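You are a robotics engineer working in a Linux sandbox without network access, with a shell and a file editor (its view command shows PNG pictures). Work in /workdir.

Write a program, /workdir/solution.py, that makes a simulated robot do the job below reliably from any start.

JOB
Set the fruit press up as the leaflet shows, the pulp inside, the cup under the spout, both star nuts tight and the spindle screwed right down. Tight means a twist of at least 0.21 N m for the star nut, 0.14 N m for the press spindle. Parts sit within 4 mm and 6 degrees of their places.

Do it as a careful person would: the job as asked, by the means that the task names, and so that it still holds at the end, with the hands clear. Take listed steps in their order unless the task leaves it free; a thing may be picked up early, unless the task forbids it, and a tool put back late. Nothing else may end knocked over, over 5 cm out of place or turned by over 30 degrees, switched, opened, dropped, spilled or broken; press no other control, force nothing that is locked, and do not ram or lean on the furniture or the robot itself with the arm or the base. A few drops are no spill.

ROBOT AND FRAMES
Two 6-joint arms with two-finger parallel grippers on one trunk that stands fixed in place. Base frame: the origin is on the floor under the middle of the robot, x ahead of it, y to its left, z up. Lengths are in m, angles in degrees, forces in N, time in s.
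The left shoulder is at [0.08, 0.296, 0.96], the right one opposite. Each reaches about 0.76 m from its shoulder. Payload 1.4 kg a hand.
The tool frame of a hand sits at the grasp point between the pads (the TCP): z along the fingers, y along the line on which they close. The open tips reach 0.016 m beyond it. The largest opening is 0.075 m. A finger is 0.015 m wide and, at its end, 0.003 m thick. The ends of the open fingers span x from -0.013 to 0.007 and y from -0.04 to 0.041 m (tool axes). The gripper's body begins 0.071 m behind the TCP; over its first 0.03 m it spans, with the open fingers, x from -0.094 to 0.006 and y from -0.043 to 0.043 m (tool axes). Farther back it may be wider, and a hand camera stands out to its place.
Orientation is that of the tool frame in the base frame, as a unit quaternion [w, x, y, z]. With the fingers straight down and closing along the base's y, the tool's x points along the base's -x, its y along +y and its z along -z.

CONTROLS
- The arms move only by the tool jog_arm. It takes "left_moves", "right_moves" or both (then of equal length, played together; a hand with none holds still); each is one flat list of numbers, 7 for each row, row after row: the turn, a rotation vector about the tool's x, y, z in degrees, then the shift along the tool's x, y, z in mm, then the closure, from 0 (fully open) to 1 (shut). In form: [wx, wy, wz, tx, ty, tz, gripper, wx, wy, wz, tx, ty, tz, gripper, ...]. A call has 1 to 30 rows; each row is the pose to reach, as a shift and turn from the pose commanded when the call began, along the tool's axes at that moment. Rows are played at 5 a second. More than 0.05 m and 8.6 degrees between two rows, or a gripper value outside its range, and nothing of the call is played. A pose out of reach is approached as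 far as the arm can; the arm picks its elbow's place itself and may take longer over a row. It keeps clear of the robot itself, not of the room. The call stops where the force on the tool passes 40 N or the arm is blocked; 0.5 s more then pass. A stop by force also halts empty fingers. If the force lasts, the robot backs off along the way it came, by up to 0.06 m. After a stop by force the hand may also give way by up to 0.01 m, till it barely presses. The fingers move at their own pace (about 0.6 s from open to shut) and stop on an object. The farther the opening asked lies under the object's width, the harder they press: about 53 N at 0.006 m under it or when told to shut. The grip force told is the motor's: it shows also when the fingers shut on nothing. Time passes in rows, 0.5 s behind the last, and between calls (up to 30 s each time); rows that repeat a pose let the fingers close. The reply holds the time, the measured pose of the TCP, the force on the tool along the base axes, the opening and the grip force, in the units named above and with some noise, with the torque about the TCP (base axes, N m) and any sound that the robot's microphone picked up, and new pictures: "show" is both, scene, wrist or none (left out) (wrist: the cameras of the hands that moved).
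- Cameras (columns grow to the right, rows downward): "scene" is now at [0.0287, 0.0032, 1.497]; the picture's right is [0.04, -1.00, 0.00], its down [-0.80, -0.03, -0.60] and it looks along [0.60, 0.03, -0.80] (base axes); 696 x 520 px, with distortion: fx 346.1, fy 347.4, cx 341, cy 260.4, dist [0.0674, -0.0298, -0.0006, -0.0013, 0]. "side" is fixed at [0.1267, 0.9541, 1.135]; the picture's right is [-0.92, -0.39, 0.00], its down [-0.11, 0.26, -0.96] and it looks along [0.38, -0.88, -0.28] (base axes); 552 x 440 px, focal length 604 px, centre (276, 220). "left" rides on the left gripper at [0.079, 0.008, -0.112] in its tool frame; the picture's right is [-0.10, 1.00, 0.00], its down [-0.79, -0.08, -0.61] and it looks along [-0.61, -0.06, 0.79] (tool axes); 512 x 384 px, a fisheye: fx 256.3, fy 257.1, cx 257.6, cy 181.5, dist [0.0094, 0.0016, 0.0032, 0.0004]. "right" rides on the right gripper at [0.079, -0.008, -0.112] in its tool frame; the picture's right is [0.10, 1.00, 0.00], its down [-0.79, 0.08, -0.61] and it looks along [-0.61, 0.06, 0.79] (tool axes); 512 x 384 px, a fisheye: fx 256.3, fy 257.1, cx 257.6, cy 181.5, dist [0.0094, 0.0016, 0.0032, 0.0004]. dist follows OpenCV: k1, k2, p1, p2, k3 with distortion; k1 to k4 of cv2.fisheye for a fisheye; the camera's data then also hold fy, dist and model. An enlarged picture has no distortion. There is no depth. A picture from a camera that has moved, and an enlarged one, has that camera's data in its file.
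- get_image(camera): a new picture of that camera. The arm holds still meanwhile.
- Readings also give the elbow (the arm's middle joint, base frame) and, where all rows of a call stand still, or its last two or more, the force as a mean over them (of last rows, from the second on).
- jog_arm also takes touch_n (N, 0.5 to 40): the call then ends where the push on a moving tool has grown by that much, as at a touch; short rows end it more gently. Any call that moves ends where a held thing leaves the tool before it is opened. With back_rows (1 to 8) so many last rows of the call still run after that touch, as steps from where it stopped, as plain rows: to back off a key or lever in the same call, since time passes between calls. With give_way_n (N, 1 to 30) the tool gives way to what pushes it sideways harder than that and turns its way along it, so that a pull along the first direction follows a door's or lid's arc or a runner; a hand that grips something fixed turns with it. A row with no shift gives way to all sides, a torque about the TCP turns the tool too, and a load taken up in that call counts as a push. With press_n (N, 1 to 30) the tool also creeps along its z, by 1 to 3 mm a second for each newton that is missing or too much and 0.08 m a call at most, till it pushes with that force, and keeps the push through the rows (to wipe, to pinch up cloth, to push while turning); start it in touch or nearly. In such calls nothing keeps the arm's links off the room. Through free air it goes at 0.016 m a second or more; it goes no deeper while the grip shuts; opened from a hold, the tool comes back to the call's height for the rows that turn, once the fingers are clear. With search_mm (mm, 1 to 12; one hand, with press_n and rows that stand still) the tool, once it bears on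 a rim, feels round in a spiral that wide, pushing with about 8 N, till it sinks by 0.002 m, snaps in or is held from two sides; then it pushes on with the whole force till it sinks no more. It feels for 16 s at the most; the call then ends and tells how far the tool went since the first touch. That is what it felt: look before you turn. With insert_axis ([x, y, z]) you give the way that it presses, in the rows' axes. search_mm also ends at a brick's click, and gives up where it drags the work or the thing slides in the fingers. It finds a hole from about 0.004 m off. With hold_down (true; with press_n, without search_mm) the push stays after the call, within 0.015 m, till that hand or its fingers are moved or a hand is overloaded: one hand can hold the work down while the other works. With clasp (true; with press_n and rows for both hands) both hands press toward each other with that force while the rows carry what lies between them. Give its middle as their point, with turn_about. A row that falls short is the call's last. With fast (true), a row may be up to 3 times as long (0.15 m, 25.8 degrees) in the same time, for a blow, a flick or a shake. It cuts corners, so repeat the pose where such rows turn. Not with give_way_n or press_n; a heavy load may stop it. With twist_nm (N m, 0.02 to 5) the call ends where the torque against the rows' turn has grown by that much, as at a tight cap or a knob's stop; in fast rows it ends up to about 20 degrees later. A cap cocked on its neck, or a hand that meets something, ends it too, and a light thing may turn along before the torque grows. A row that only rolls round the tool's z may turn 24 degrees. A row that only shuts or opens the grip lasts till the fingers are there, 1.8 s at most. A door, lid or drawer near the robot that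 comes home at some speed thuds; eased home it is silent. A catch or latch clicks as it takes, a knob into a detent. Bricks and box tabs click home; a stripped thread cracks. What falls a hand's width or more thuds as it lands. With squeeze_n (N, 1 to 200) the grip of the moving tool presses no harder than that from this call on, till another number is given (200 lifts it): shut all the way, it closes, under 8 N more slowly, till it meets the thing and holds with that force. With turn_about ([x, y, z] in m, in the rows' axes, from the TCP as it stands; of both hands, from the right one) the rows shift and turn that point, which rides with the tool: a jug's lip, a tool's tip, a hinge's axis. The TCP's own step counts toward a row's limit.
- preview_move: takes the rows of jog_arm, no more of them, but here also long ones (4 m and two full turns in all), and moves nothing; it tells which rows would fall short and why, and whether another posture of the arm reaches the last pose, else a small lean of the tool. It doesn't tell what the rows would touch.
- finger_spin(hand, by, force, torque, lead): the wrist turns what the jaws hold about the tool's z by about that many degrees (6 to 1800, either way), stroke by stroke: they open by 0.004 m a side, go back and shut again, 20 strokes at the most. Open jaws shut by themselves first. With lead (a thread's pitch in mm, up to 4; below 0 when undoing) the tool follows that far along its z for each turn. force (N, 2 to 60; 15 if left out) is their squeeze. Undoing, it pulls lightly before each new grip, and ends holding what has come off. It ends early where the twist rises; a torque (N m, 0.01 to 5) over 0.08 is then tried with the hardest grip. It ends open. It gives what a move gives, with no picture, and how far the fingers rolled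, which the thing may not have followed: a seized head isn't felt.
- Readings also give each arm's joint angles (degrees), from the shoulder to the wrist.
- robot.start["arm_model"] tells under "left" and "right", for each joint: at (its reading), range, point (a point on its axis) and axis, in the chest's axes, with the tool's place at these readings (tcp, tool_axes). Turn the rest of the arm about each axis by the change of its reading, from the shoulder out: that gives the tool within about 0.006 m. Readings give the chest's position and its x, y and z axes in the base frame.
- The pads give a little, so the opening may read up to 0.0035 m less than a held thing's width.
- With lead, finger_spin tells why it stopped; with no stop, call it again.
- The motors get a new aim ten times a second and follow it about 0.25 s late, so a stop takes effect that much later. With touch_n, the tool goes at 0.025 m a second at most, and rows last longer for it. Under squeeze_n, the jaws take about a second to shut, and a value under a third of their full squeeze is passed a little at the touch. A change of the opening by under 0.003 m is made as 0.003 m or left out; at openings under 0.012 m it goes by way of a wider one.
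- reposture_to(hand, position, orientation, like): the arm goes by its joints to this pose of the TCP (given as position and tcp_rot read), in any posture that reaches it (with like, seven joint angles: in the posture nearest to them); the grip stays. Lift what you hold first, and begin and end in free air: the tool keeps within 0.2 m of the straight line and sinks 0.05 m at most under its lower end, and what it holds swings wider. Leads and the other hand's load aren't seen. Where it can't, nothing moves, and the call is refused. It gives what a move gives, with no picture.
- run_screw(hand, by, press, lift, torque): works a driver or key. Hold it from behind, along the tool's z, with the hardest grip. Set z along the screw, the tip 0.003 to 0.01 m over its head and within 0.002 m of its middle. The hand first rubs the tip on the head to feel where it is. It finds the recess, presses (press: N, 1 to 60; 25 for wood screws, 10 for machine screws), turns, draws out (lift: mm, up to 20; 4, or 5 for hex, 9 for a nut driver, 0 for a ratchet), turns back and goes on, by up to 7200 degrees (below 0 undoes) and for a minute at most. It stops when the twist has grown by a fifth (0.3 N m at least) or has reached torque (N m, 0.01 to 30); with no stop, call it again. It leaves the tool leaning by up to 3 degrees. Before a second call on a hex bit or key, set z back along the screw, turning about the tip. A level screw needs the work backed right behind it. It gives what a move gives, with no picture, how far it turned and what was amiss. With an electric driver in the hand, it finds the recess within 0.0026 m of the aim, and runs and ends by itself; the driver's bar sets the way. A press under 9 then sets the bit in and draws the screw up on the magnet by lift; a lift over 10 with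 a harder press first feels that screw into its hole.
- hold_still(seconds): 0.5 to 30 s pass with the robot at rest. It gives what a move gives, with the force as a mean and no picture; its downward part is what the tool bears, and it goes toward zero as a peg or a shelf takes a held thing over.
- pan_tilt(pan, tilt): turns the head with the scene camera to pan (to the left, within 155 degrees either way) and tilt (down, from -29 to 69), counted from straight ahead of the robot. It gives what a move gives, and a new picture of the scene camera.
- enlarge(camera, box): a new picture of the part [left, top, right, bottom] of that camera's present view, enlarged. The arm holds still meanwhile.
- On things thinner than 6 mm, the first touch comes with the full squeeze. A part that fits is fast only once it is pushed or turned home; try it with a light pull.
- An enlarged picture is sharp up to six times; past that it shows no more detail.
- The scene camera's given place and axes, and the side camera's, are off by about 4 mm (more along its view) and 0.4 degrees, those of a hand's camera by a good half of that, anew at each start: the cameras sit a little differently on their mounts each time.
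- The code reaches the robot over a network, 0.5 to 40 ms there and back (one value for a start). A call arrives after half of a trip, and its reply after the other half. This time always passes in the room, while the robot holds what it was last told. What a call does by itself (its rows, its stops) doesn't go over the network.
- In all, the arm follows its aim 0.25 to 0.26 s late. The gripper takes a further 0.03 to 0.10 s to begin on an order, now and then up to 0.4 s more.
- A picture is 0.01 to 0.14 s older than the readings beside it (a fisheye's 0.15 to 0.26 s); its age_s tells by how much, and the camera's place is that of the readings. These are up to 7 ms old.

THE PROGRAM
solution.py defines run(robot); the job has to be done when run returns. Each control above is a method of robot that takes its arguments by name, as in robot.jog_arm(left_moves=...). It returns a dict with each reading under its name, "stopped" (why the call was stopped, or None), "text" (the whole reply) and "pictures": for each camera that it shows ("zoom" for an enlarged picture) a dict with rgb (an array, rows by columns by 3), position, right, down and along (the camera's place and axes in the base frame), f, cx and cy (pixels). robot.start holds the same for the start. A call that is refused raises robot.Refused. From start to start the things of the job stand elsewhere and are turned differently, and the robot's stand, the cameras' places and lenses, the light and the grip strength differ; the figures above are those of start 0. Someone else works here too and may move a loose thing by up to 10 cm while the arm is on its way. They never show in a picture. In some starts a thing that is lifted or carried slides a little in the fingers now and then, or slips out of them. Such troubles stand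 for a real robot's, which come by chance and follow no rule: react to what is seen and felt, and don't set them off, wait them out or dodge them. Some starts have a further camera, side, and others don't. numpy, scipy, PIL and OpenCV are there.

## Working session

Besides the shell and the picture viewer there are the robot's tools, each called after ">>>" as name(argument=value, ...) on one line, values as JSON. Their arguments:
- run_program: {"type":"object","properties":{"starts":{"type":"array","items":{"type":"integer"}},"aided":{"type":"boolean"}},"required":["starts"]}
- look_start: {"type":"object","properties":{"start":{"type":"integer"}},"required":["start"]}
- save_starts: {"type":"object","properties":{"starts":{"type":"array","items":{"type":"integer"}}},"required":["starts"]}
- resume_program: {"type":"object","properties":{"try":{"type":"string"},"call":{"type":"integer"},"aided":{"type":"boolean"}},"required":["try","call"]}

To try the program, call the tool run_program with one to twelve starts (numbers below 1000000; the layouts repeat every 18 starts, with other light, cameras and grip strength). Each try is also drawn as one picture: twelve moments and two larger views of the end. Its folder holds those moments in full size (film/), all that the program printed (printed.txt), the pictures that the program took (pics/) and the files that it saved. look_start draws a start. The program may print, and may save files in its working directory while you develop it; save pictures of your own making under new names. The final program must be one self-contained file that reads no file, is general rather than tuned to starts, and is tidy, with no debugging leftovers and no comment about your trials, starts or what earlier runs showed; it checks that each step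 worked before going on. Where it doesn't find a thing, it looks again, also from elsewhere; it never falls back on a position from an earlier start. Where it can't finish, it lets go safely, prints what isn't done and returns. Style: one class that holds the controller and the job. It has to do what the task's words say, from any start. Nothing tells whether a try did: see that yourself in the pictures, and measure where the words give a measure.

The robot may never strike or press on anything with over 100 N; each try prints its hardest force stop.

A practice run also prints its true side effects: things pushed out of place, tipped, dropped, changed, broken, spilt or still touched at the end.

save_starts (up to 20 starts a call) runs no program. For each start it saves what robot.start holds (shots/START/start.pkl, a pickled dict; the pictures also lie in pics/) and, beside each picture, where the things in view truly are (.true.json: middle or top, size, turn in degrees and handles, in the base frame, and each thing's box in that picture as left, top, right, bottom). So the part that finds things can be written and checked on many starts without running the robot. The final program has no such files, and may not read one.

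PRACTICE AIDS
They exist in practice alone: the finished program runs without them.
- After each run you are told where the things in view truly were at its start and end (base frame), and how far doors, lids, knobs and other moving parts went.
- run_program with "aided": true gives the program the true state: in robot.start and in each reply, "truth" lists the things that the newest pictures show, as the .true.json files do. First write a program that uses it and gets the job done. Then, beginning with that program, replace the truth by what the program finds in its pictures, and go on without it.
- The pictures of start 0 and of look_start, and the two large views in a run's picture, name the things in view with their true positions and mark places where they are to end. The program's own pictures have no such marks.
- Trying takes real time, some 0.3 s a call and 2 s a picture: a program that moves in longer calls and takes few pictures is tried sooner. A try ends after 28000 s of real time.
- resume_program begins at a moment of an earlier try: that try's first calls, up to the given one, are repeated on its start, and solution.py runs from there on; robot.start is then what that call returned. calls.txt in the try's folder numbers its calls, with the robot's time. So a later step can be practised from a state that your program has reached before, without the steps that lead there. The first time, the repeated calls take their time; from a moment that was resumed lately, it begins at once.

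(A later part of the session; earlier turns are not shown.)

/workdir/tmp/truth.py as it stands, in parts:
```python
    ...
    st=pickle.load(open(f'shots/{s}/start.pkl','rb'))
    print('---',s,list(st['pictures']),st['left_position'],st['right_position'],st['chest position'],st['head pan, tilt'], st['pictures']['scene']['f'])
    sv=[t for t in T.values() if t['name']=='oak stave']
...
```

```bash
cd /workdir; cat > tmp/kin.py <<'E'
import numpy as np, pickle
from scipy.spatial.transform import Rotation as Rot
class Kin:
    def __init__(s, m, chest):
        idx=[0,1,3,4,5,6]
        s.at=np.radians(np.array(m['at'])[idx]); s.rng=np.radians(np.array(m['range'])[idx])
        s.pt=np.array(m['point'])[idx]+chest; s.ax=np.array(m['axis'])[idx]; s.ax/=np.linalg.norm(s.ax,axis=1)[:,None]
        s.p=np.array(m['tcp'])+chest; s.R=Rot.from_matrix(np.array(m['tool_axes']).T).as_matrix()
    def fk(s,q):
        R=np.eye(3);t=np.zeros(3);P=[];A=[]
        for i in range(6):
            P.append(R@s.pt[i]+t);A.append(R@s.ax[i])
            Ri=Rot.from_rotvec(s.ax[i]*(q[i]-s.at[i])).as_matrix()
            t=t+R@(s.pt[i]-Ri@s.pt[i]);R=R@Ri
        return R@s.p+t,R@s.R,np.array(P),np.array(A)
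    def ik(s,p,R,q0):
        q=q0.copy()
        for it in range(60):
            pp,RR,P,A=s.fk(q)
            e=np.r_[p-pp,0.2*Rot.from_matrix(R@RR.T).as_rotvec()]
            if np.linalg.norm(e)<1e-5: break
            J=np.vstack([np.cross(A,pp-P).T,0.2*A.T])
            dq=np.linalg.solve(J.T@J+1e-5*np.eye(6),J.T@e)
            dq*=min(1,0.4/np.abs(dq).max())
            q=np.clip(q+dq,s.rng[:,0],s.rng[:,1])
        return q,np.linalg.norm(e)
if __name__=='__main__':
    for S in (0,1,5):
        st=pickle.load(open(f'shots/{S}/start.pkl','rb'))
        for h in ('left','right'):
            k=Kin(st['arm_model'][h],np.array(st['chest position']))
            p,R,P,A=k.fk(np.radians([0,0,90,0,90,0]))
            print(h,np.degrees(k.at).round(1),'\n',np.c_[P,A].round(4),p.round(4),R.round(3))
            if S: break
    st=pickle.load(open(f'shots/0/start.pkl','rb'))
    k=Kin(st['arm_model']['left'],np.array(st['chest position']))
    Rd=np.diag([-1.,1,-1])
    for z in np.arange(1.10,0.73,-0.03):
        row=''
        for r in np.arange(0.1,0.66,0.02):
            q,e=k.ik(np.array([0.06+r,0.3,z]),Rd,k.at)
            row+=' %4.0f'%np.degrees(q[3]) if e<1e-3 else '    .'
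        print('%.2f'%z,row)
    print('    ',''.join(' %4.2f'%r for r in np.arange(0.1,0.66,0.02)))
E
python3 tmp/kin.py
```

```text
left [12.2 16.6 85.  78.  90.4 11.9] 
 [[ 5.9800e-02  3.0000e-01  9.1920e-01  0.0000e+00  0.0000e+00 -1.0000e+00]
 [ 7.9700e-02  3.0000e-01  9.6010e-01  0.0000e+00  1.0000e+00  0.0000e+00]
 [ 7.9800e-02  2.9990e-01  1.2242e+00  0.0000e+00  1.0000e+00 -0.0000e+00]
 [ 3.2480e-01  3.0000e-01  1.2841e+00  0.0000e+00  1.0000e+00  0.0000e+00]
 [ 3.9870e-01  3.0000e-01  1.3236e+00  1.0000e-04 -0.0000e+00  1.0000e+00]
 [ 4.3410e-01  2.9990e-01  1.2841e+00 -1.0000e+00  0.0000e+00  0.0000e+00]] [0.565  0.3    1.2401] [[-0. -0.  1.]
 [-0.  1.  0.]
 [-1. -0. -0.]]
right [45.  18.7 76.7 84.2 90.3 44.2] 
 [[ 0.0598 -0.3     0.9192  0.      0.      1.    ]
 [ 0.0798 -0.2999  0.9601  0.      1.      0.    ]
 [ 0.0798 -0.3     1.2241  0.      1.     -0.    ]
 [ 0.3248 -0.3     1.2841  0.      1.     -0.    ]
 [ 0.3988 -0.3     1.3237 -0.      0.     -1.    ]
 [ 0.4341 -0.3     1.2842  1.     -0.     -0.    ]] [ 0.5651 -0.3     1.2402] [[-0.  0.  1.]
 [ 0.  1. -0.]
 [-1.  0. -0.]]
left [26.1  7.2 96.6 75.8 89.3 25.8] 
 [[ 5.9900e-02  3.0000e-01  9.1910e-01  0.0000e+00  0.0000e+00 -1.0000e+00]
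 [ 7.9900e-02  3.0000e-01  9.6000e-01  0.0000e+00  1.0000e+00  0.0000e+00]
 [ 7.9900e-02  2.9990e-01  1.2240e+00  0.0000e+00  1.0000e+00 -0.0000e+00]
 [ 3.2490e-01  2.9990e-01  1.2840e+00  0.0000e+00  1.0000e+00 -0.0000e+00]
 [ 3.9890e-01  3.0000e-01  1.3235e+00 -1.0000e-04  0.0000e+00  1.0000e+00]
 [ 4.3420e-01  3.0000e-01  1.2840e+00 -1.0000e+00 -0.0000e+00 -1.0000e-04]] [0.5652 0.3    1.2401] [[ 0. -0.  1.]
 [ 0.  1.  0.]
 [-1.  0.  0.]]
left [-27.1   6.5  88.7  85.   90.3 -26.6] 
 [[ 5.9900e-02  2.9990e-01  9.1900e-01  0.0000e+00  0.0000e+00 -1.0000e+00]
 [ 7.9900e-02  2.9990e-01  9.5990e-01 -1.0000e-04  1.0000e+00  0.0000e+00]
 [ 7.9800e-02  2.9990e-01  1.2239e+00 -1.0000e-04  1.0000e+00  0.0000e+00]
 [ 3.2490e-01  2.9990e-01  1.2839e+00 -1.0000e-04  1.0000e+00  0.0000e+00]
 [ 3.9890e-01  2.9990e-01  1.3235e+00 -0.0000e+00 -0.0000e+00  1.0000e+00]
 [ 4.3420e-01  2.9990e-01  1.2839e+00 -1.0000e+00 -1.0000e-04  0.0000e+00]] [0.5652 0.3    1.2399] [[ 0. -0.  1.]
 [ 0.  1.  0.]
 [-1.  0.  0.]]
1.10     .    .    .    .    .    .    .    .    .    .    .    .    .    .    .    .    .    .    .    .    .    .    .    .    .    .    .    .    .
1.07     .    .    .    .    .    .    .    .    .    .    .    .    .    .    .    .    .    .    .    .    .    .    .    .    .    .    .    .    .
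1.04     .    .    .    .    .    .    .    .    .    .    .    .    .    .    .    .    .    .    .    .    .    .    .    .    .    .    .    .    .
1.01     .   87   85   84   83   82   82   82   83   83   85   86    .    .    .    .    .    .    .    .    .    .    .    .    .    .    .    .    .
0.98    83   81   79   77   76   76   75   75   76   77   78   79   81   84   87    .    .    .    .    .    .    .    .    .    .    .    .    .    .
0.95    76   74   72   70   69   69   69   69   69   70   71   72   74   77   80   83    .    .    .    .    .    .    .    .    .    .    .    .    .
0.92    69   67   65   63   62   62   62   62   62   63   64   66   68   70   73   76   81   88    .    .    .    .    .    .    .    .    .    .    .
0.89    61   59   57   56   55   54   54   55   55   56   58   59   61   64   66   70   74   79    .    .    .    .    .    .    .    .    .    .    .
0.86    53   50   49   47   47   47   47   48   49   50   51   53   55   58   60   64   68   73   80    .    .    .    .    .    .    .    .    .    .
0.83    43   41   39   39   39   39   40   41   42   43   45   47   49   52   55   58   62   67   73   87    .    .    .    .    .    .    .    .    .
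0.80    31   30   29   30   30   31   32   33   35   37   39   41   44   46   49   53   57   61   67   77    .    .    .    .    .    .    .    .    .
0.77    18   18   19   20   21   23   24   26   28   30   33   35   38   41   44   48   52   57   62   71    .    .    .    .    .    .    .    .    .
0.74     4    6    8   10   12   14   17   19   22   24   27   30   33   36   40   43   48   52   58   66    .    .    .    .    .    .    .    .    .
      0.10 0.12 0.14 0.16 0.18 0.20 0.22 0.24 0.26 0.28 0.30 0.32 0.34 0.36 0.38 0.40 0.42 0.44 0.46 0.48 0.50 0.52 0.54 0.56 0.58 0.60 0.62 0.64 0.66
```

```bash
cd /workdir; cat > devlib.py <<'E'
import numpy as np, pickle, sys
from scipy.spatial.transform import Rotation as Rot
sys.path.insert(0,'/workdir/tmp')
from kin import Kin
IDX=[0,1,3,4,5,6]
def q2R(q): return Rot.from_quat([q[1],q[2],q[3],q[0]]).as_matrix()
class Dev:
    def __init__(s, robot):
        s.r=robot; st=robot.start; s.last=st
        m=st.get('arm_model') or pickle.load(open('/workdir/shots/0/start.pkl','rb'))['arm_model']
        s.k={h:Kin(m[h],np.array(st['chest position'])) for h in('left','right')}
        s.cmd={h:s.pose(h) for h in s.k}; s.g={h:0. for h in s.k}
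    def pose(s,h): return np.array(s.last[h+'_position']),q2R(s.last[h+'_tcp_rot'])
    def q(s,h): return np.radians(np.array(s.last[h+'_joint angles'])[IDX])
    def rows(s,h,poses,g):
        p0,R0=s.cmd[h]; out=[]
        for p,R in poses:
            out+=list(np.degrees(Rot.from_matrix(R0.T@R).as_rotvec()))+list(1000*R0.T@(p-p0))+[g]
        return [float(x) for x in out]
    def play(s,h,poses,**kw):
        for i in range(0,len(poses),30):
            c=poses[i:i+30]
            s.last=s.r.jog_arm(**{h+'_moves':s.rows(h,c,s.g[h])},**kw); s.cmd[h]=c[-1]
            if s.last['stopped']: print('STOP',s.last['stopped']); s.cmd[h]=s.pose(h); break
        return s.last
    def line(s,h,p,R,step=0.03,astep=6,**kw):
        p0,R0=s.cmd[h]; p=np.array(p,float); w=Rot.from_matrix(R0.T@R).as_rotvec()
        n=int(max(1,np.ceil(np.linalg.norm(p-p0)/step),np.ceil(np.degrees(np.linalg.norm(w))/astep)))
        return s.play(h,[(p0+(p-p0)*t,R0@Rot.from_rotvec(w*t).as_matrix()) for t in np.arange(1,n+1)/n],**kw)
    def joints(s,h,q,**kw):
        k=s.k[h]; q0,_=k.ik(*s.cmd[h],s.q(h)); q=np.radians(q); n=1
        while True:
            P=[k.fk(q0+(q-q0)*t)[:2] for t in np.arange(0,n+1)/n]
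            if all(np.linalg.norm(a[0]-b[0])<0.04 and Rot.from_matrix(a[1].T@b[1]).magnitude()<np.radians(7.5) for a,b in zip(P,P[1:])): break
            n+=1
        return s.play(h,P[1:],**kw)
    def rep(s,h,tag=''):
        p,R=s.pose(h); c,C=s.cmd[h]
        print(tag,h,'t',s.last['t'],'p',p.round(4),'err mm',((p-c)*1000).round(1),'deg',np.degrees(Rot.from_matrix(R@C.T).as_rotvec()).round(1),'q',np.degrees(s.q(h)).round(1),'F',s.last[h+'_force'],'T',s.last[h+'_ft_torque'],'gap',s.last[h+'_finger_gap'],s.last[h+'_grasp_force'],s.last['stopped'])
def proj(pic,P):
    d=np.atleast_2d(P)-pic['position']; c=d@np.array([pic['right'],pic['down'],pic['along']]).T
    return np.c_[pic['cx']+pic['f']*c[:,0]/c[:,2],pic['cy']+pic['f']*c[:,1]/c[:,2]]
E
cat > solution.py <<'E'
import sys; sys.path.insert(0,'/workdir')
from devlib import *
def run(robot):
    d=Dev(robot)
    print(robot.preview_move(left_moves=[0,0,0,0,0,0,0])['text'])
    print(robot.preview_move(left_moves=[0,0,0,0,0,-200,0])['text'])
    d.joints('left',[-50,0,90,85,90,0]); print(d.last['text']); d.rep('left')
    d.joints('right',[-30,-20,110,85,90,0]); d.rep('right')
    r = robot.get_image(camera='scene')
    for box in ([280, 90, 460, 225], [285, 110, 375, 165], [365, 110, 455, 165], [285, 145, 375, 215], [365, 145, 455, 215], [270, 210, 400, 310], [160, 180, 300, 330], [380, 200, 520, 340]):
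        r = robot.enlarge(camera='scene', box=box)
E
```

```text
(no output)
```

>>> run_program(starts=[0])

```text
start 0: the program ran to its end; ended at 6 s after 13 calls; force stops 0; side effects: none; picture: runs/003_start0/film.png
truly, at the start (base frame, m): press base middle [0.566, 0.052, 0.838], turned 90.0 degrees; oak stave middle [0.458, 0.413, 0.791], turned -107.0 degrees; oak stave middle [0.447, 0.378, 0.791], turned -107.0 degrees; oak stave middle [0.436, 0.344, 0.791], turned -107.0 degrees; oak stave middle [0.426, 0.31, 0.791], turned -107.0 degrees; oak stave middle [0.415, 0.275, 0.791], turned -107.0 degrees; oak stave middle [0.507, 0.397, 0.791], turned -107.0 degrees; oak stave middle [0.497, 0.363, 0.791], turned -107.0 degrees; oak stave middle [0.486, 0.329, 0.791], turned -107.0 degrees; oak stave middle [0.475, 0.294, 0.791], turned -107.0 degrees; oak stave middle [0.464, 0.26, 0.791], turned -107.0 degrees; strainer dish middle [0.505, -0.325, 0.749], turned 101.0 degrees; apple pulp parcel middle [0.682, 0.289, 0.767], turned -139.0 degrees; top hoop middle [0.636, -0.141, 0.748], turned -93.0 degrees; pressing plate middle [0.498, -0.188, 0.757], turned 93.0 degrees; cross beam middle [0.406, -0.149, 0.752], turned -92.0 degrees
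truly, at the end (base frame, m): press base middle [0.566, 0.052, 0.838], turned 90.0 degrees; oak stave middle [0.458, 0.413, 0.791], turned -107.0 degrees; oak stave middle [0.447, 0.378, 0.791], turned -107.0 degrees; oak stave middle [0.436, 0.344, 0.791], turned -107.0 degrees; oak stave middle [0.426, 0.31, 0.791], turned -107.0 degrees; oak stave middle [0.415, 0.275, 0.791], turned -107.0 degrees; oak stave middle [0.507, 0.397, 0.791], turned -107.0 degrees; oak stave middle [0.497, 0.363, 0.791], turned -107.0 degrees; oak stave middle [0.486, 0.329, 0.791], turned -107.0 degrees; oak stave middle [0.475, 0.294, 0.791], turned -107.0 degrees; oak stave middle [0.464, 0.26, 0.791], turned -107.0 degrees; strainer dish middle [0.505, -0.325, 0.749], turned 101.0 degrees; apple pulp parcel middle [0.682, 0.289, 0.767], turned -139.0 degrees; top hoop middle [0.636, -0.141, 0.748], turned -93.0 degrees; pressing plate middle [0.498, -0.188, 0.757], turned 93.0 degrees; cross beam middle [0.406, -0.149, 0.752], turned -92.0 degrees
every row is in reach
left hand would fall short: row 1 (row 1: joint 4 at its end (1 is at the shoulder); short by 0.159 m and 0.0 degrees; no clear posture reaches the last pose from here)
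t: 2.4
left_position: [0.22, 0.4914, 1.0391]
left_tcp_rot: [0.042, -0.425, 0.904, 0.024]
left_force: [3.8, 4.8, 3.3]
left_ft_torque: [0.03, -0.09, 0.09]
left_finger_gap: 0.075
left_grasp_force: 0.1
left_joint angles: [-49.8, 1.1, 0.0, 89.3, 84.2, 90.6, 0.5]
left_elbow: [0.076, 0.3191, 1.2238]
right_position: [0.2681, -0.0495, 1.0061]
right_tcp_rot: [0.004, -0.008, 1.0, 0.001]
right_force: [1.1, -0.1, -0.9]
right_ft_torque: [-0.02, 0.01, -0.02]
right_finger_gap: 0.075
right_grasp_force: 0.0
right_joint angles: [45.0, 18.7, 0.0, 76.7, 84.2, 90.3, 44.2]
right_elbow: [0.1341, -0.2259, 1.2099]
left joints allow a turn about the tool's z of: [120.0, -120.0]
chest position: [-0.0002, 0.0, 0.9601]
chest axes: [[1.0, 0.0, 0.0], [0.0, 1.0, 0.0], [0.0, 0.0, 1.0]]
head pan, tilt: [2.5, 53.1]
 left t 2.4 p [0.22   0.4914 1.0391] err mm [ 4.6  6.  -1.8] deg [ 0.7 -0.   0.4] q [-49.8   1.1  89.3  84.2  90.6   0.5] F [3.8, 4.8, 3.3] T [0.03, -0.09, 0.09] gap 0.075 0.1 None
 right t 5.4 p [ 0.1923 -0.3767  1.0264] err mm [ 1.1 -0.8  1.4] deg [-0.5  0.6 -0.9] q [-29.6 -19.4 109.3  85.4  90.8   1.3] F [3.5, -0.3, 3.5] T [0.0, 0.01, -0.1] gap 0.075 0.0 None
```

```bash
cd /workdir; ls runs/003_start0/pics | grep png; cat > tmp/mont.py <<'E'
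import sys,cv2,numpy as np
out=sys.argv[1]; nc=int(sys.argv[2]); fs=sys.argv[3:]
ims=[cv2.imread(f) for f in fs]
h=max(i.shape[0] for i in ims); w=max(i.shape[1] for i in ims)
nr=(len(ims)+nc-1)//nc
g=np.zeros((nr*h,nc*w,3),np.uint8)
for k,(i,f) in enumerate(zip(ims,fs)):
    r,c=divmod(k,nc); g[r*h:r*h+i.shape[0],c*w:c*w+i.shape[1]]=i
    cv2.putText(g,f.split('/')[-1][:-4],(c*w+3,r*h+14),0,0.45,(0,255,255),1)
cv2.imwrite(out,g)
E
P=runs/003_start0/pics; Z=($(ls $P/*zoom.png)); python3 tmp/mont.py tmp/m.png 2 ${Z[1]} ${Z[2]} ${Z[3]} ${Z[4]}; python3 tmp/mont.py tmp/m2.png 2 $(ls $P/*scene.png | tail -1) ${Z[5]} ${Z[6]} ${Z[7]}
```

```text
000_left.png
000_right.png
000_scene.png
000_side.png
006_scene.png
007_zoom.png
008_zoom.png
009_zoom.png
010_zoom.png
011_zoom.png
012_zoom.png
013_zoom.png
014_zoom.png
```

View /workdir/tmp/m.png

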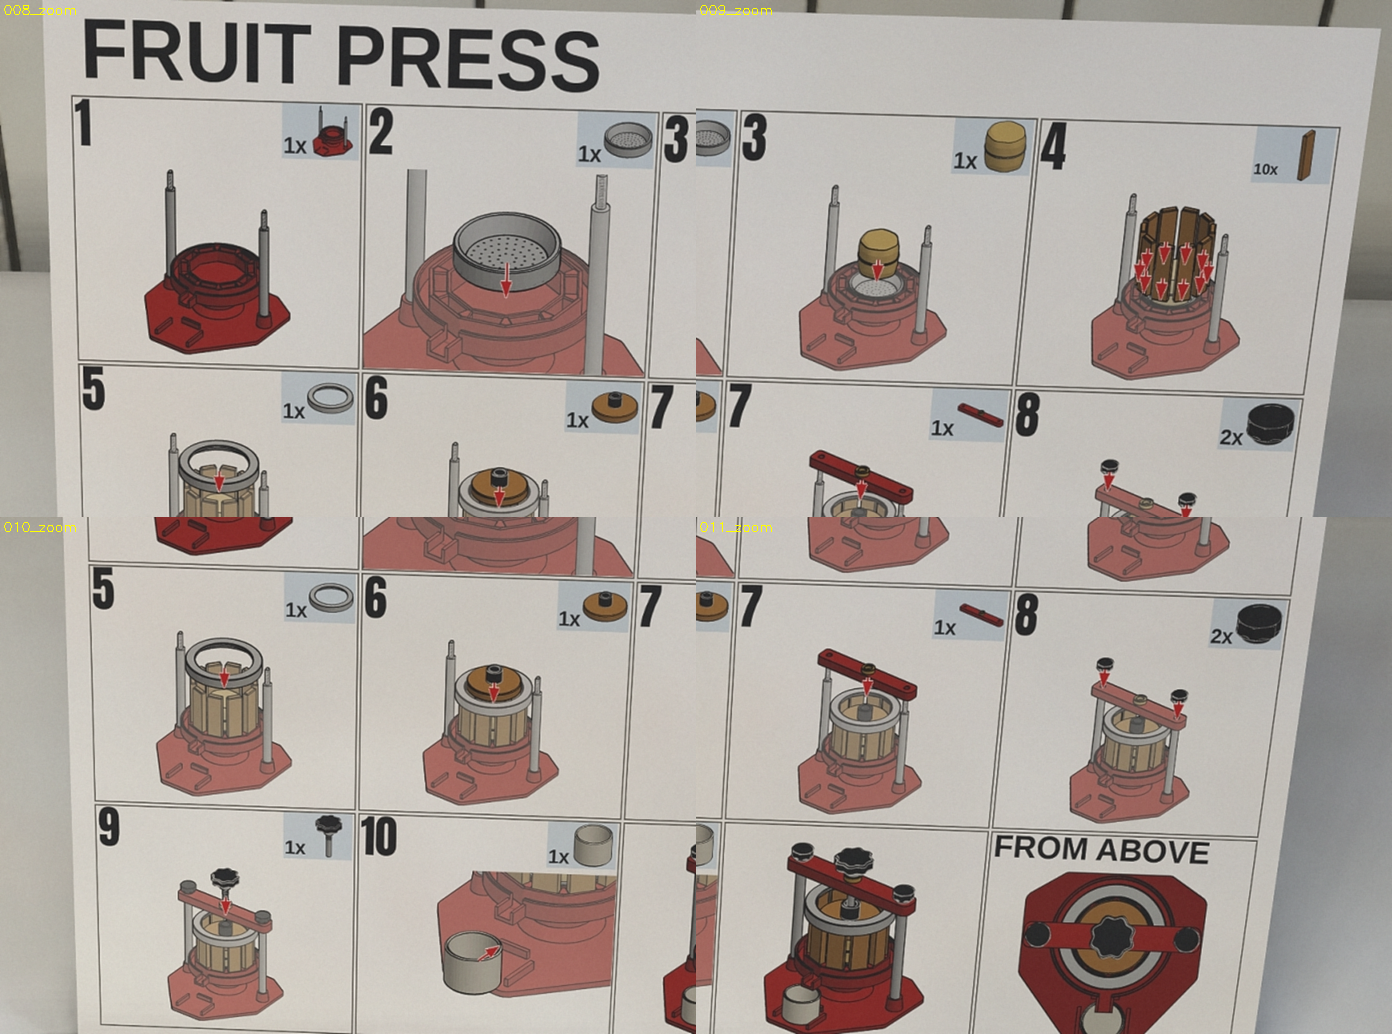

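View /workdir/tmp/m2.png

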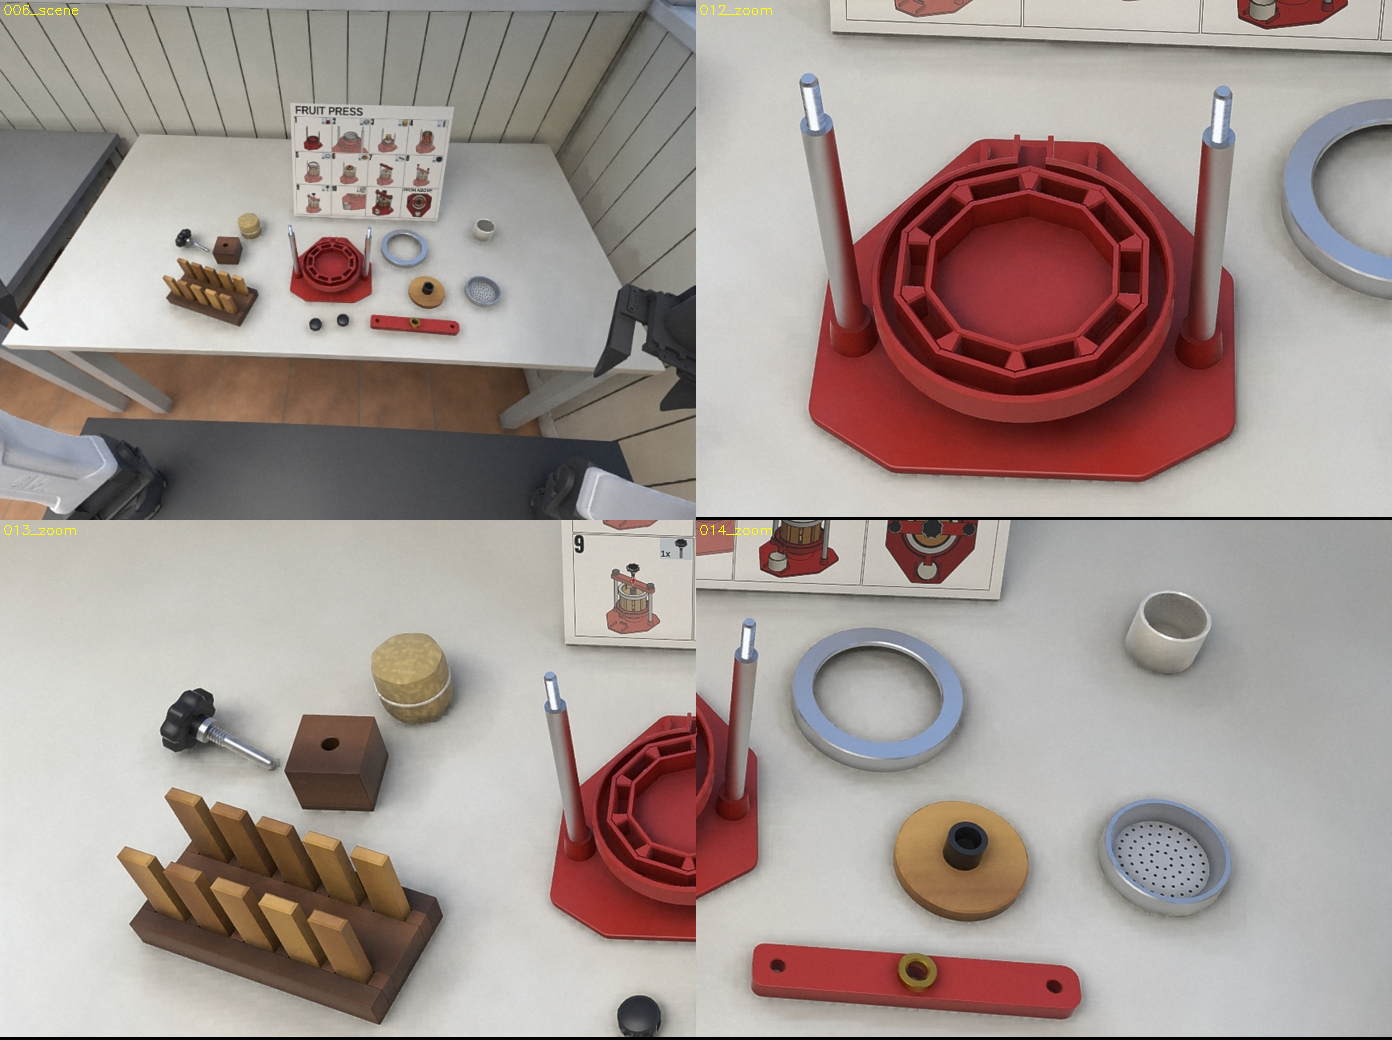

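```bash
cd /workdir; cat > solution.py <<'E'
import sys; sys.path.insert(0,'/workdir')
from devlib import *
def box(pic,P,w):
    u=proj(pic,P)[0]; h=w*0.745
    return [int(u[0]-w/2),int(u[1]-h/2),int(u[0]+w/2),int(u[1]+h/2)]
def run(robot):
    d=Dev(robot)
    b=np.array([t for t in robot.start['truth'] if t['name']=='press base'][0]['centre'])
    d.joints('left',[-60,-15,110,80,90,0]); d.rep('left')
    d.joints('right',[-60,-15,110,80,90,0]); d.rep('right')
    r = robot.get_image(camera='scene'); pic=r['pictures']['scene']
    print(r['truth'])
    k=pic['f']/320
    for P,w in ((b+[0,0,-0.02],116),(b+[0,0.27,-0.09],210*k),(b+[0.02,-0.29,-0.09],230*k)):
        robot.enlarge(camera='scene', box=box(pic,P,w))
E
```

```text
(no output)
```

>>> run_program(starts=[1,2,13], aided=true)

```text
start 1: the program ran to its end; ended at 6 s after 6 calls; force stops 0; side effects: none; picture: runs/004_start1/film.png
truly, at the start (base frame, m): press base middle [0.461, -0.003, 0.838], turned 179.0 degrees; oak stave middle [0.31, 0.294, 0.791], turned -76.0 degrees; oak stave middle [0.319, 0.259, 0.791], turned -76.0 degrees; oak stave middle [0.328, 0.224, 0.791], turned -76.0 degrees; oak stave middle [0.337, 0.189, 0.791], turned -76.0 degrees; oak stave middle [0.346, 0.154, 0.791], turned -76.0 degrees; oak stave middle [0.361, 0.307, 0.791], turned -76.0 degrees; oak stave middle [0.369, 0.272, 0.791], turned -76.0 degrees; oak stave middle [0.378, 0.237, 0.791], turned -76.0 degrees; oak stave middle [0.387, 0.202, 0.791], turned -76.0 degrees; oak stave middle [0.396, 0.167, 0.791], turned -76.0 degrees; strainer dish middle [0.356, -0.338, 0.749], turned -86.0 degrees; apple pulp parcel middle [0.504, 0.179, 0.767], turned -25.0 degrees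; top hoop middle [0.568, -0.262, 0.748], turned -142.0 degrees; pressing plate middle [0.354, -0.217, 0.757], turned -85.0 degrees; cross beam middle [0.246, -0.162, 0.752], turned 90.0 degrees
truly, at the end (base frame, m): press base middle [0.461, -0.003, 0.838], turned 179.0 degrees; oak stave middle [0.31, 0.294, 0.791], turned -76.0 degrees; oak stave middle [0.319, 0.259, 0.791], turned -76.0 degrees; oak stave middle [0.328, 0.224, 0.791], turned -76.0 degrees; oak stave middle [0.337, 0.189, 0.791], turned -76.0 degrees; oak stave middle [0.346, 0.154, 0.791], turned -76.0 degrees; oak stave middle [0.361, 0.307, 0.791], turned -76.0 degrees; oak stave middle [0.369, 0.272, 0.791], turned -76.0 degrees; oak stave middle [0.378, 0.237, 0.791], turned -76.0 degrees; oak stave middle [0.387, 0.202, 0.791], turned -76.0 degrees; oak stave middle [0.396, 0.167, 0.791], turned -76.0 degrees; strainer dish middle [0.356, -0.338, 0.749], turned -86.0 degrees; apple pulp parcel middle [0.504, 0.179, 0.767], turned -25.0 degrees; top hoop middle [0.568, -0.262, 0.748], turned -142.0 degrees; pressing plate middle [0.354, -0.217, 0.757], turned -85.0 degrees; cross beam middle [0.246, -0.162, 0.752], turned 90.0 degrees
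.09, -0.05, 0.11] gap 0.075 0.1 None
 right t 5.7 p [ 0.1531 -0.4587  1.0101] err mm [ 4.1 -4.5 -0.1] deg [-0.9  0.1 -0.8] q [-59.4 -14.4 109.5  79.1  90.6   1.3] F [3.0, -4.4, 3.1] T [-0.1, -0.02, -0.09] gap 0.075 0.0 None
[{'name': 'press base', 'centre': [0.461, -0.003, 0.838], 'size': [0.208, 0.208, 0.197], 'yaw': 179.0, 'tilt': 0, 'foot_top_z': [0.74, 0.937]}, {'name': 'oak stave', 'centre': [0.31, 0.294, 0.791], 'size': [0.024, 0.009, 0.09], 'yaw': -76.0, 'tilt': 0, 'foot_top_z': [0.746, 0.836]}, {'name': 'oak stave', 'centre': [0.319, 0.259, 0.791], 'size': [0.024, 0.009, 0.09], 'yaw': -76.0, 'tilt': 0, 'foot_top_z': [0.746, 0.836]}, {'name': 'oak stave', 'centre': [0.328, 0.224, 0.791], 'size': [0.024, 0.009, 0.09], 'yaw': -76.0, 'tilt': 0, 'foot_top_z': [0.746, 0.836]}, {'name': 'oak stave', 'centre': [0.337, 0.189, 0.791], 'size': [0.024, 0.009, 0.09], 'yaw': -76.0, 'tilt': 0, 'foot_top_z': [0.746, 0.836]}, {'name': 'oak stave', 'centre': [0.346, 0.154, 0.791], 'size': [0.024, 0.009, 0.09], 'yaw': -76.0, 'tilt': 0, 'foot_top_z': [0.746, 0.836]}, {'name': 'oak stave', 'centre': [0.361, 0.307, 0.791], 'size': [0.024, 0.009, 0.09], 'yaw': -76.0, 'tilt': 0, 'foot_top_z': [0.746, 0.836]}, {'name': 'oak stave', 'centre': [0.369, 0.272, 0.791], 'size': [0.024, 0.009, 0.09], 'yaw': -76.0, 'tilt': 0, 'foot_top_z': [0.746, 0.836]}, {'name': 'oak stave', 'centre': [0.378, 0.237, 0.791], 'size': [0.024, 0.009, 0.09], 'yaw': -76.0, 'tilt': 0, 'foot_top_z': [0.746, 0.836]}, {'name': 'oak stave', 'centre': [0.387, 0.202, 0.791], 'size': [0.024, 0.009, 0.09], 'yaw': -76.0, 'tilt': 0, 'foot_top_z': [0.746, 0.836]}, {'name': 'oak stave', 'centre': [0.396, 0.167, 0.791], 'size': [0.024, 0.009, 0.09], 'yaw': -76.0, 'tilt': 0, 'foot_top_z': [0.746, 0.836]}, {'name': 'strainer dish',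 'centre': [0.356, -0.338, 0.749], 'size': [0.083, 0.083, 0.018], 'yaw': -86.0, 'tilt': 0, 'foot_top_z': [0.74, 0.758]}, {'name': 'apple pulp parcel', 'centre': [0.504, 0.179, 0.767], 'size': [0.06, 0.06, 0.054], 'yaw': -25.0, 'tilt': 0, 'foot_top_z': [0.74, 0.794]}, {'name': 'top hoop', 'centre': [0.568, -0.262, 0.748], 'size': [0.125, 0.125, 0.016], 'yaw': -142.0, 'tilt': 0, 'foot_top_z': [0.74, 0.756]}, {'name': 'pressing plate', 'centre': [0.354, -0.217, 0.757], 'size': [0.089, 0.089, 0.034], 'yaw': -85.0, 'tilt': 0, 'foot_top_z': [0.74, 0.774]}, {'name': 'cross beam', 'centre': [0.246, -0.162, 0.752], 'size': [0.204, 0.03, 0.024], 'yaw': 90.0, 'tilt': 0, 'foot_top_z': [0.74, 0.764]}]

start 2: the program ran to its end; ended at 7 s after 6 calls; force stops 0; side effects: none; picture: runs/004_start2/film.png
truly, at the start (base frame, m): press base middle [0.475, -0.05, 0.838], turned -90.0 degrees; oak stave middle [0.335, 0.259, 0.791], turned -91.0 degrees; oak stave middle [0.334, 0.223, 0.791], turned -91.0 degrees; oak stave middle [0.334, 0.187, 0.791], turned -91.0 degrees; oak stave middle [0.333, 0.151, 0.791], turned -91.0 degrees; oak stave middle [0.333, 0.115, 0.791], turned -91.0 degrees; oak stave middle [0.387, 0.258, 0.791], turned -91.0 degrees; oak stave middle [0.386, 0.222, 0.791], turned -91.0 degrees; oak stave middle [0.386, 0.186, 0.791], turned -91.0 degrees; oak stave middle [0.385, 0.15, 0.791], turned -91.0 degrees; oak stave middle [0.385, 0.114, 0.791], turned -91.0 degrees; strainer dish middle [0.738, -0.411, 0.749], turned 106.0 degrees; apple pulp parcel middle [0.473, 0.36, 0.767], turned 60.0 degrees; top hoop middle [0.606, -0.261, 0.748], turned -89.0 degrees; pressing plate middle [0.456, -0.251, 0.757], turned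 -69.0 degrees; cross beam middle [0.354, -0.285, 0.752], turned -89.0 degrees
truly, at the end (base frame, m): press base middle [0.475, -0.05, 0.838], turned -90.0 degrees; oak stave middle [0.335, 0.259, 0.791], turned -91.0 degrees; oak stave middle [0.334, 0.223, 0.791], turned -91.0 degrees; oak stave middle [0.334, 0.187, 0.791], turned -91.0 degrees; oak stave middle [0.333, 0.151, 0.791], turned -91.0 degrees; oak stave middle [0.333, 0.115, 0.791], turned -91.0 degrees; oak stave middle [0.387, 0.258, 0.791], turned -91.0 degrees; oak stave middle [0.386, 0.222, 0.791], turned -91.0 degrees; oak stave middle [0.386, 0.186, 0.791], turned -91.0 degrees; oak stave middle [0.385, 0.15, 0.791], turned -91.0 degrees; oak stave middle [0.385, 0.114, 0.791], turned -91.0 degrees; strainer dish middle [0.738, -0.411, 0.749], turned 106.0 degrees; apple pulp parcel middle [0.473, 0.36, 0.767], turned 60.0 degrees; top hoop middle [0.606, -0.261, 0.748], turned -89.0 degrees; pressing plate middle [0.456, -0.251, 0.757], turned -69.0 degrees; cross beam middle [0.354, -0.285, 0.752], turned -89.0 degrees
0.09, -0.03, 0.13] gap 0.0749 0.0 None
 right t 6.4 p [ 0.1521 -0.4585  1.0119] err mm [ 3.3 -4.3  1.6] deg [-1.   0.1 -0.2] q [-59.4 -14.5 109.2  79.6  90.7   0.8] F [4.4, -2.1, 3.9] T [-0.08, 0.02, -0.07] gap 0.0749 0.1 None
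[{'name': 'press base', 'centre': [0.475, -0.05, 0.838], 'size': [0.208, 0.208, 0.197], 'yaw': -90.0, 'tilt': 0, 'foot_top_z': [0.74, 0.937]}, {'name': 'oak stave', 'centre': [0.335, 0.259, 0.791], 'size': [0.024, 0.009, 0.09], 'yaw': -91.0, 'tilt': 0, 'foot_top_z': [0.746, 0.836]}, {'name': 'oak stave', 'centre': [0.334, 0.223, 0.791], 'size': [0.024, 0.009, 0.09], 'yaw': -91.0, 'tilt': 0, 'foot_top_z': [0.746, 0.836]}, {'name': 'oak stave', 'centre': [0.334, 0.187, 0.791], 'size': [0.024, 0.009, 0.09], 'yaw': -91.0, 'tilt': 0, 'foot_top_z': [0.746, 0.836]}, {'name': 'oak stave', 'centre': [0.333, 0.151, 0.791], 'size': [0.024, 0.009, 0.09], 'yaw': -91.0, 'tilt': 0, 'foot_top_z': [0.746, 0.836]}, {'name': 'oak stave', 'centre': [0.333, 0.115, 0.791], 'size': [0.024, 0.009, 0.09], 'yaw': -91.0, 'tilt': 0, 'foot_top_z': [0.746, 0.836]}, {'name': 'oak stave', 'centre': [0.387, 0.258, 0.791], 'size': [0.024, 0.009, 0.09], 'yaw': -91.0, 'tilt': 0, 'foot_top_z': [0.746, 0.836]}, {'name': 'oak stave', 'centre': [0.386, 0.222, 0.791], 'size': [0.024, 0.009, 0.09], 'yaw': -91.0, 'tilt': 0, 'foot_top_z': [0.746, 0.836]}, {'name': 'oak stave', 'centre': [0.386, 0.186, 0.791], 'size': [0.024, 0.009, 0.09], 'yaw': -91.0, 'tilt': 0, 'foot_top_z': [0.746, 0.836]}, {'name': 'oak stave', 'centre': [0.385, 0.15, 0.791], 'size': [0.024, 0.009, 0.09], 'yaw': -91.0, 'tilt': 0, 'foot_top_z': [0.746, 0.836]}, {'name': 'oak stave', 'centre': [0.385, 0.114, 0.791], 'size': [0.024, 0.009, 0.09], 'yaw': -91.0, 'tilt': 0, 'foot_top_z': [0.746, 0.836]}, {'name': 'strainer dish', 'centre': [0.738, -0.411, 0.749], 'size': [0.083, 0.083, 0.018], 'yaw': 106.0, 'tilt': 0, 'foot_top_z': [0.74, 0.758]}, {'name': 'apple pulp parcel', 'centre': [0.473, 0.36, 0.767], 'size': [0.06, 0.06, 0.054], 'yaw': 60.0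, 'tilt': 0, 'foot_top_z': [0.74, 0.794]}, {'name': 'top hoop', 'centre': [0.606, -0.261, 0.748], 'size': [0.125, 0.125, 0.016], 'yaw': -89.0, 'tilt': 0, 'foot_top_z': [0.74, 0.756]}, {'name': 'pressing plate', 'centre': [0.456, -0.251, 0.757], 'size': [0.089, 0.089, 0.034], 'yaw': -69.0, 'tilt': 0, 'foot_top_z': [0.74, 0.774]}, {'name': 'cross beam', 'centre': [0.354, -0.285, 0.752], 'size': [0.204, 0.03, 0.024], 'yaw': -89.0, 'tilt': 0, 'foot_top_z': [0.74, 0.764]}]

start 13: the program ran to its end; ended at 6 s after 6 calls; force stops 0; side effects: none; picture: runs/004_start13/film.png
truly, at the start (base frame, m): press base middle [0.379, -0.143, 0.838], turned -94.0 degrees; oak stave middle [0.325, 0.216, 0.791], turned -114.0 degrees; oak stave middle [0.31, 0.183, 0.791], turned -114.0 degrees; oak stave middle [0.296, 0.15, 0.791], turned -114.0 degrees; oak stave middle [0.281, 0.118, 0.791], turned -114.0 degrees; oak stave middle [0.266, 0.085, 0.791], turned -114.0 degrees; oak stave middle [0.373, 0.195, 0.791], turned -114.0 degrees; oak stave middle [0.358, 0.162, 0.791], turned -114.0 degrees; oak stave middle [0.343, 0.129, 0.791], turned -114.0 degrees; oak stave middle [0.328, 0.096, 0.791], turned -114.0 degrees; oak stave middle [0.314, 0.063, 0.791], turned -114.0 degrees; strainer dish middle [0.346, -0.46, 0.749], turned -90.0 degrees; apple pulp parcel middle [0.55, -0.168, 0.767], turned 39.0 degrees; top hoop middle [0.517, -0.385, 0.748], turned -106.0 degrees; pressing plate middle [0.358, -0.328, 0.757], turned -88.0 degrees; cross beam middle [0.244, -0.462, 0.752], turned -101.0 degrees
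truly, at the end (base frame, m): press base middle [0.379, -0.143, 0.838], turned -94.0 degrees; oak stave middle [0.325, 0.216, 0.791], turned -114.0 degrees; oak stave middle [0.31, 0.183, 0.791], turned -114.0 degrees; oak stave middle [0.296, 0.15, 0.791], turned -114.0 degrees; oak stave middle [0.281, 0.118, 0.791], turned -114.0 degrees; oak stave middle [0.266, 0.085, 0.791], turned -114.0 degrees; oak stave middle [0.373, 0.195, 0.791], turned -114.0 degrees; oak stave middle [0.358, 0.162, 0.791], turned -114.0 degrees; oak stave middle [0.343, 0.129, 0.791], turned -114.0 degrees; oak stave middle [0.328, 0.096, 0.791], turned -114.0 degrees; oak stave middle [0.314, 0.063, 0.791], turned -114.0 degrees; strainer dish middle [0.346, -0.46, 0.749], turned -90.0 degrees; apple pulp parcel middle [0.55, -0.168, 0.767], turned 39.0 degrees; top hoop middle [0.517, -0.385, 0.748], turned -106.0 degrees; pressing plate middle [0.358, -0.328, 0.757], turned -88.0 degrees; cross beam middle [0.244, -0.462, 0.752], turned -101.0 degrees
.02, 0.07] gap 0.0749 0.1 None
 right t 6.3 p [ 0.1507 -0.4531  1.0124] err mm [1.6 1.1 2.2] deg [ 0.5  0.6 -0.1] q [-59.2 -14.4 109.1  81.   90.4   0.7] F [2.8, -3.8, 5.0] T [0.07, 0.01, -0.09] gap 0.0749 0.1 None
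[{'name': 'press base', 'centre': [0.379, -0.143, 0.838], 'size': [0.208, 0.208, 0.197], 'yaw': -94.0, 'tilt': 0, 'foot_top_z': [0.74, 0.937]}, {'name': 'oak stave', 'centre': [0.325, 0.216, 0.791], 'size': [0.024, 0.009, 0.09], 'yaw': -114.0, 'tilt': 0, 'foot_top_z': [0.746, 0.836]}, {'name': 'oak stave', 'centre': [0.31, 0.183, 0.791], 'size': [0.024, 0.009, 0.09], 'yaw': -114.0, 'tilt': 0, 'foot_top_z': [0.746, 0.836]}, {'name': 'oak stave', 'centre': [0.296, 0.15, 0.791], 'size': [0.024, 0.009, 0.09], 'yaw': -114.0, 'tilt': 0, 'foot_top_z': [0.746, 0.836]}, {'name': 'oak stave', 'centre': [0.281, 0.118, 0.791], 'size': [0.024, 0.009, 0.09], 'yaw': -114.0, 'tilt': 0, 'foot_top_z': [0.746, 0.836]}, {'name': 'oak stave', 'centre': [0.266, 0.085, 0.791], 'size': [0.024, 0.009, 0.09], 'yaw': -114.0, 'tilt': 0, 'foot_top_z': [0.746, 0.836]}, {'name': 'oak stave', 'centre': [0.373, 0.195, 0.791], 'size': [0.024, 0.009, 0.09], 'yaw': -114.0, 'tilt': 0, 'foot_top_z': [0.746, 0.836]}, {'name': 'oak stave', 'centre': [0.358, 0.162, 0.791], 'size': [0.024, 0.009, 0.09], 'yaw': -114.0, 'tilt': 0, 'foot_top_z': [0.746, 0.836]}, {'name': 'oak stave', 'centre': [0.343, 0.129, 0.791], 'size': [0.024, 0.009, 0.09], 'yaw': -114.0, 'tilt': 0, 'foot_top_z': [0.746, 0.836]}, {'name': 'oak stave', 'centre': [0.328, 0.096, 0.791], 'size': [0.024, 0.009, 0.09], 'yaw': -114.0, 'tilt': 0, 'foot_top_z': [0.746, 0.836]}, {'name': 'oak stave', 'centre': [0.314, 0.063, 0.791], 'size': [0.024, 0.009, 0.09], 'yaw': -114.0, 'tilt': 0, 'foot_top_z': [0.746, 0.836]}, {'name': 'strainer dish', 'centre': [0.346, -0.46, 0.749], 'size': [0.083, 0.083, 0.018], 'yaw': -90.0, 'tilt': 0, 'foot_top_z': [0.74, 0.758]}, {'name': 'apple pulp parcel', 'centre': [0.55, -0.168, 0.767], 'size': [0.06, 0.06, 0.054], 'yaw':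 39.0, 'tilt': 0, 'foot_top_z': [0.74, 0.794]}, {'name': 'top hoop', 'centre': [0.517, -0.385, 0.748], 'size': [0.125, 0.125, 0.016], 'yaw': -106.0, 'tilt': 0, 'foot_top_z': [0.74, 0.756]}, {'name': 'pressing plate', 'centre': [0.358, -0.328, 0.757], 'size': [0.089, 0.089, 0.034], 'yaw': -88.0, 'tilt': 0, 'foot_top_z': [0.74, 0.774]}, {'name': 'cross beam', 'centre': [0.244, -0.462, 0.752], 'size': [0.204, 0.03, 0.024], 'yaw': -101.0, 'tilt': 0, 'foot_top_z': [0.74, 0.764]}]
```

```bash
cd /workdir; ls runs
```

```text
002_start0
003_start0
004_start1
004_start13
004_start2
```

```bash
cd /workdir; python3 tmp/mont.py tmp/m.png 2 runs/004_start13/pics/003_scene.png runs/004_start13/pics/*zoom.png; cat runs/004_start13/pics/004_zoom.json
```

```text
[ WARN:0@0.014] global loadsave.cpp:275 findDecoder imread_('runs/004_start13/pics/003_scene.png'): can't open/read file: check file path/integrity
Traceback (most recent call last):
  File "/workdir/tmp/mont.py", line 4, in <module>
    h=max(i.shape[0] for i in ims); w=max(i.shape[1] for i in ims)
  File "/workdir/tmp/mont.py", line 4, in <genexpr>
    h=max(i.shape[0] for i in ims); w=max(i.shape[1] for i in ims)
          ^^^^^^^
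AttributeError: 'NoneType' object has no attribute 'shape'
cat: runs/004_start13/pics/004_zoom.json: No such file or directory
```

View /workdir/tmp/m.png

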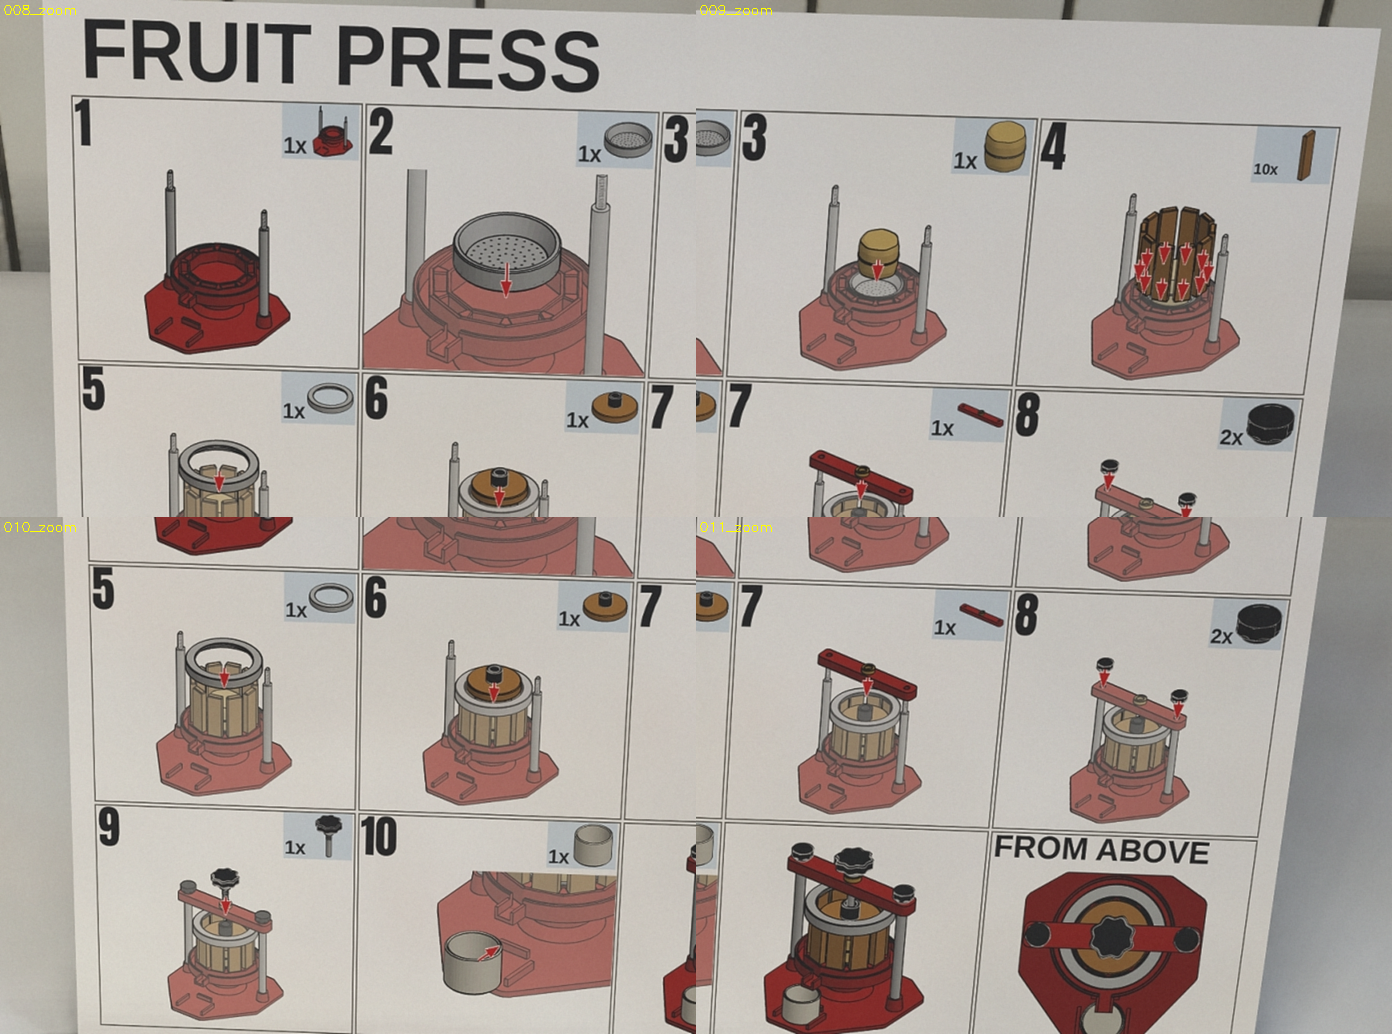

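```bash
cd /workdir; ls runs/004_start13/pics/*.png | xargs -n1 basename | tr '\n' ' '; python3 tmp/mont.py tmp/m.png 2 $(ls runs/004_start13/pics/*scene.png | tail -1) runs/004_start13/pics/*zoom.png
```

```text
000_left.png 000_right.png 000_scene.png 000_side.png 004_scene.png 005_zoom.png 006_zoom.png 007_zoom.png 
```

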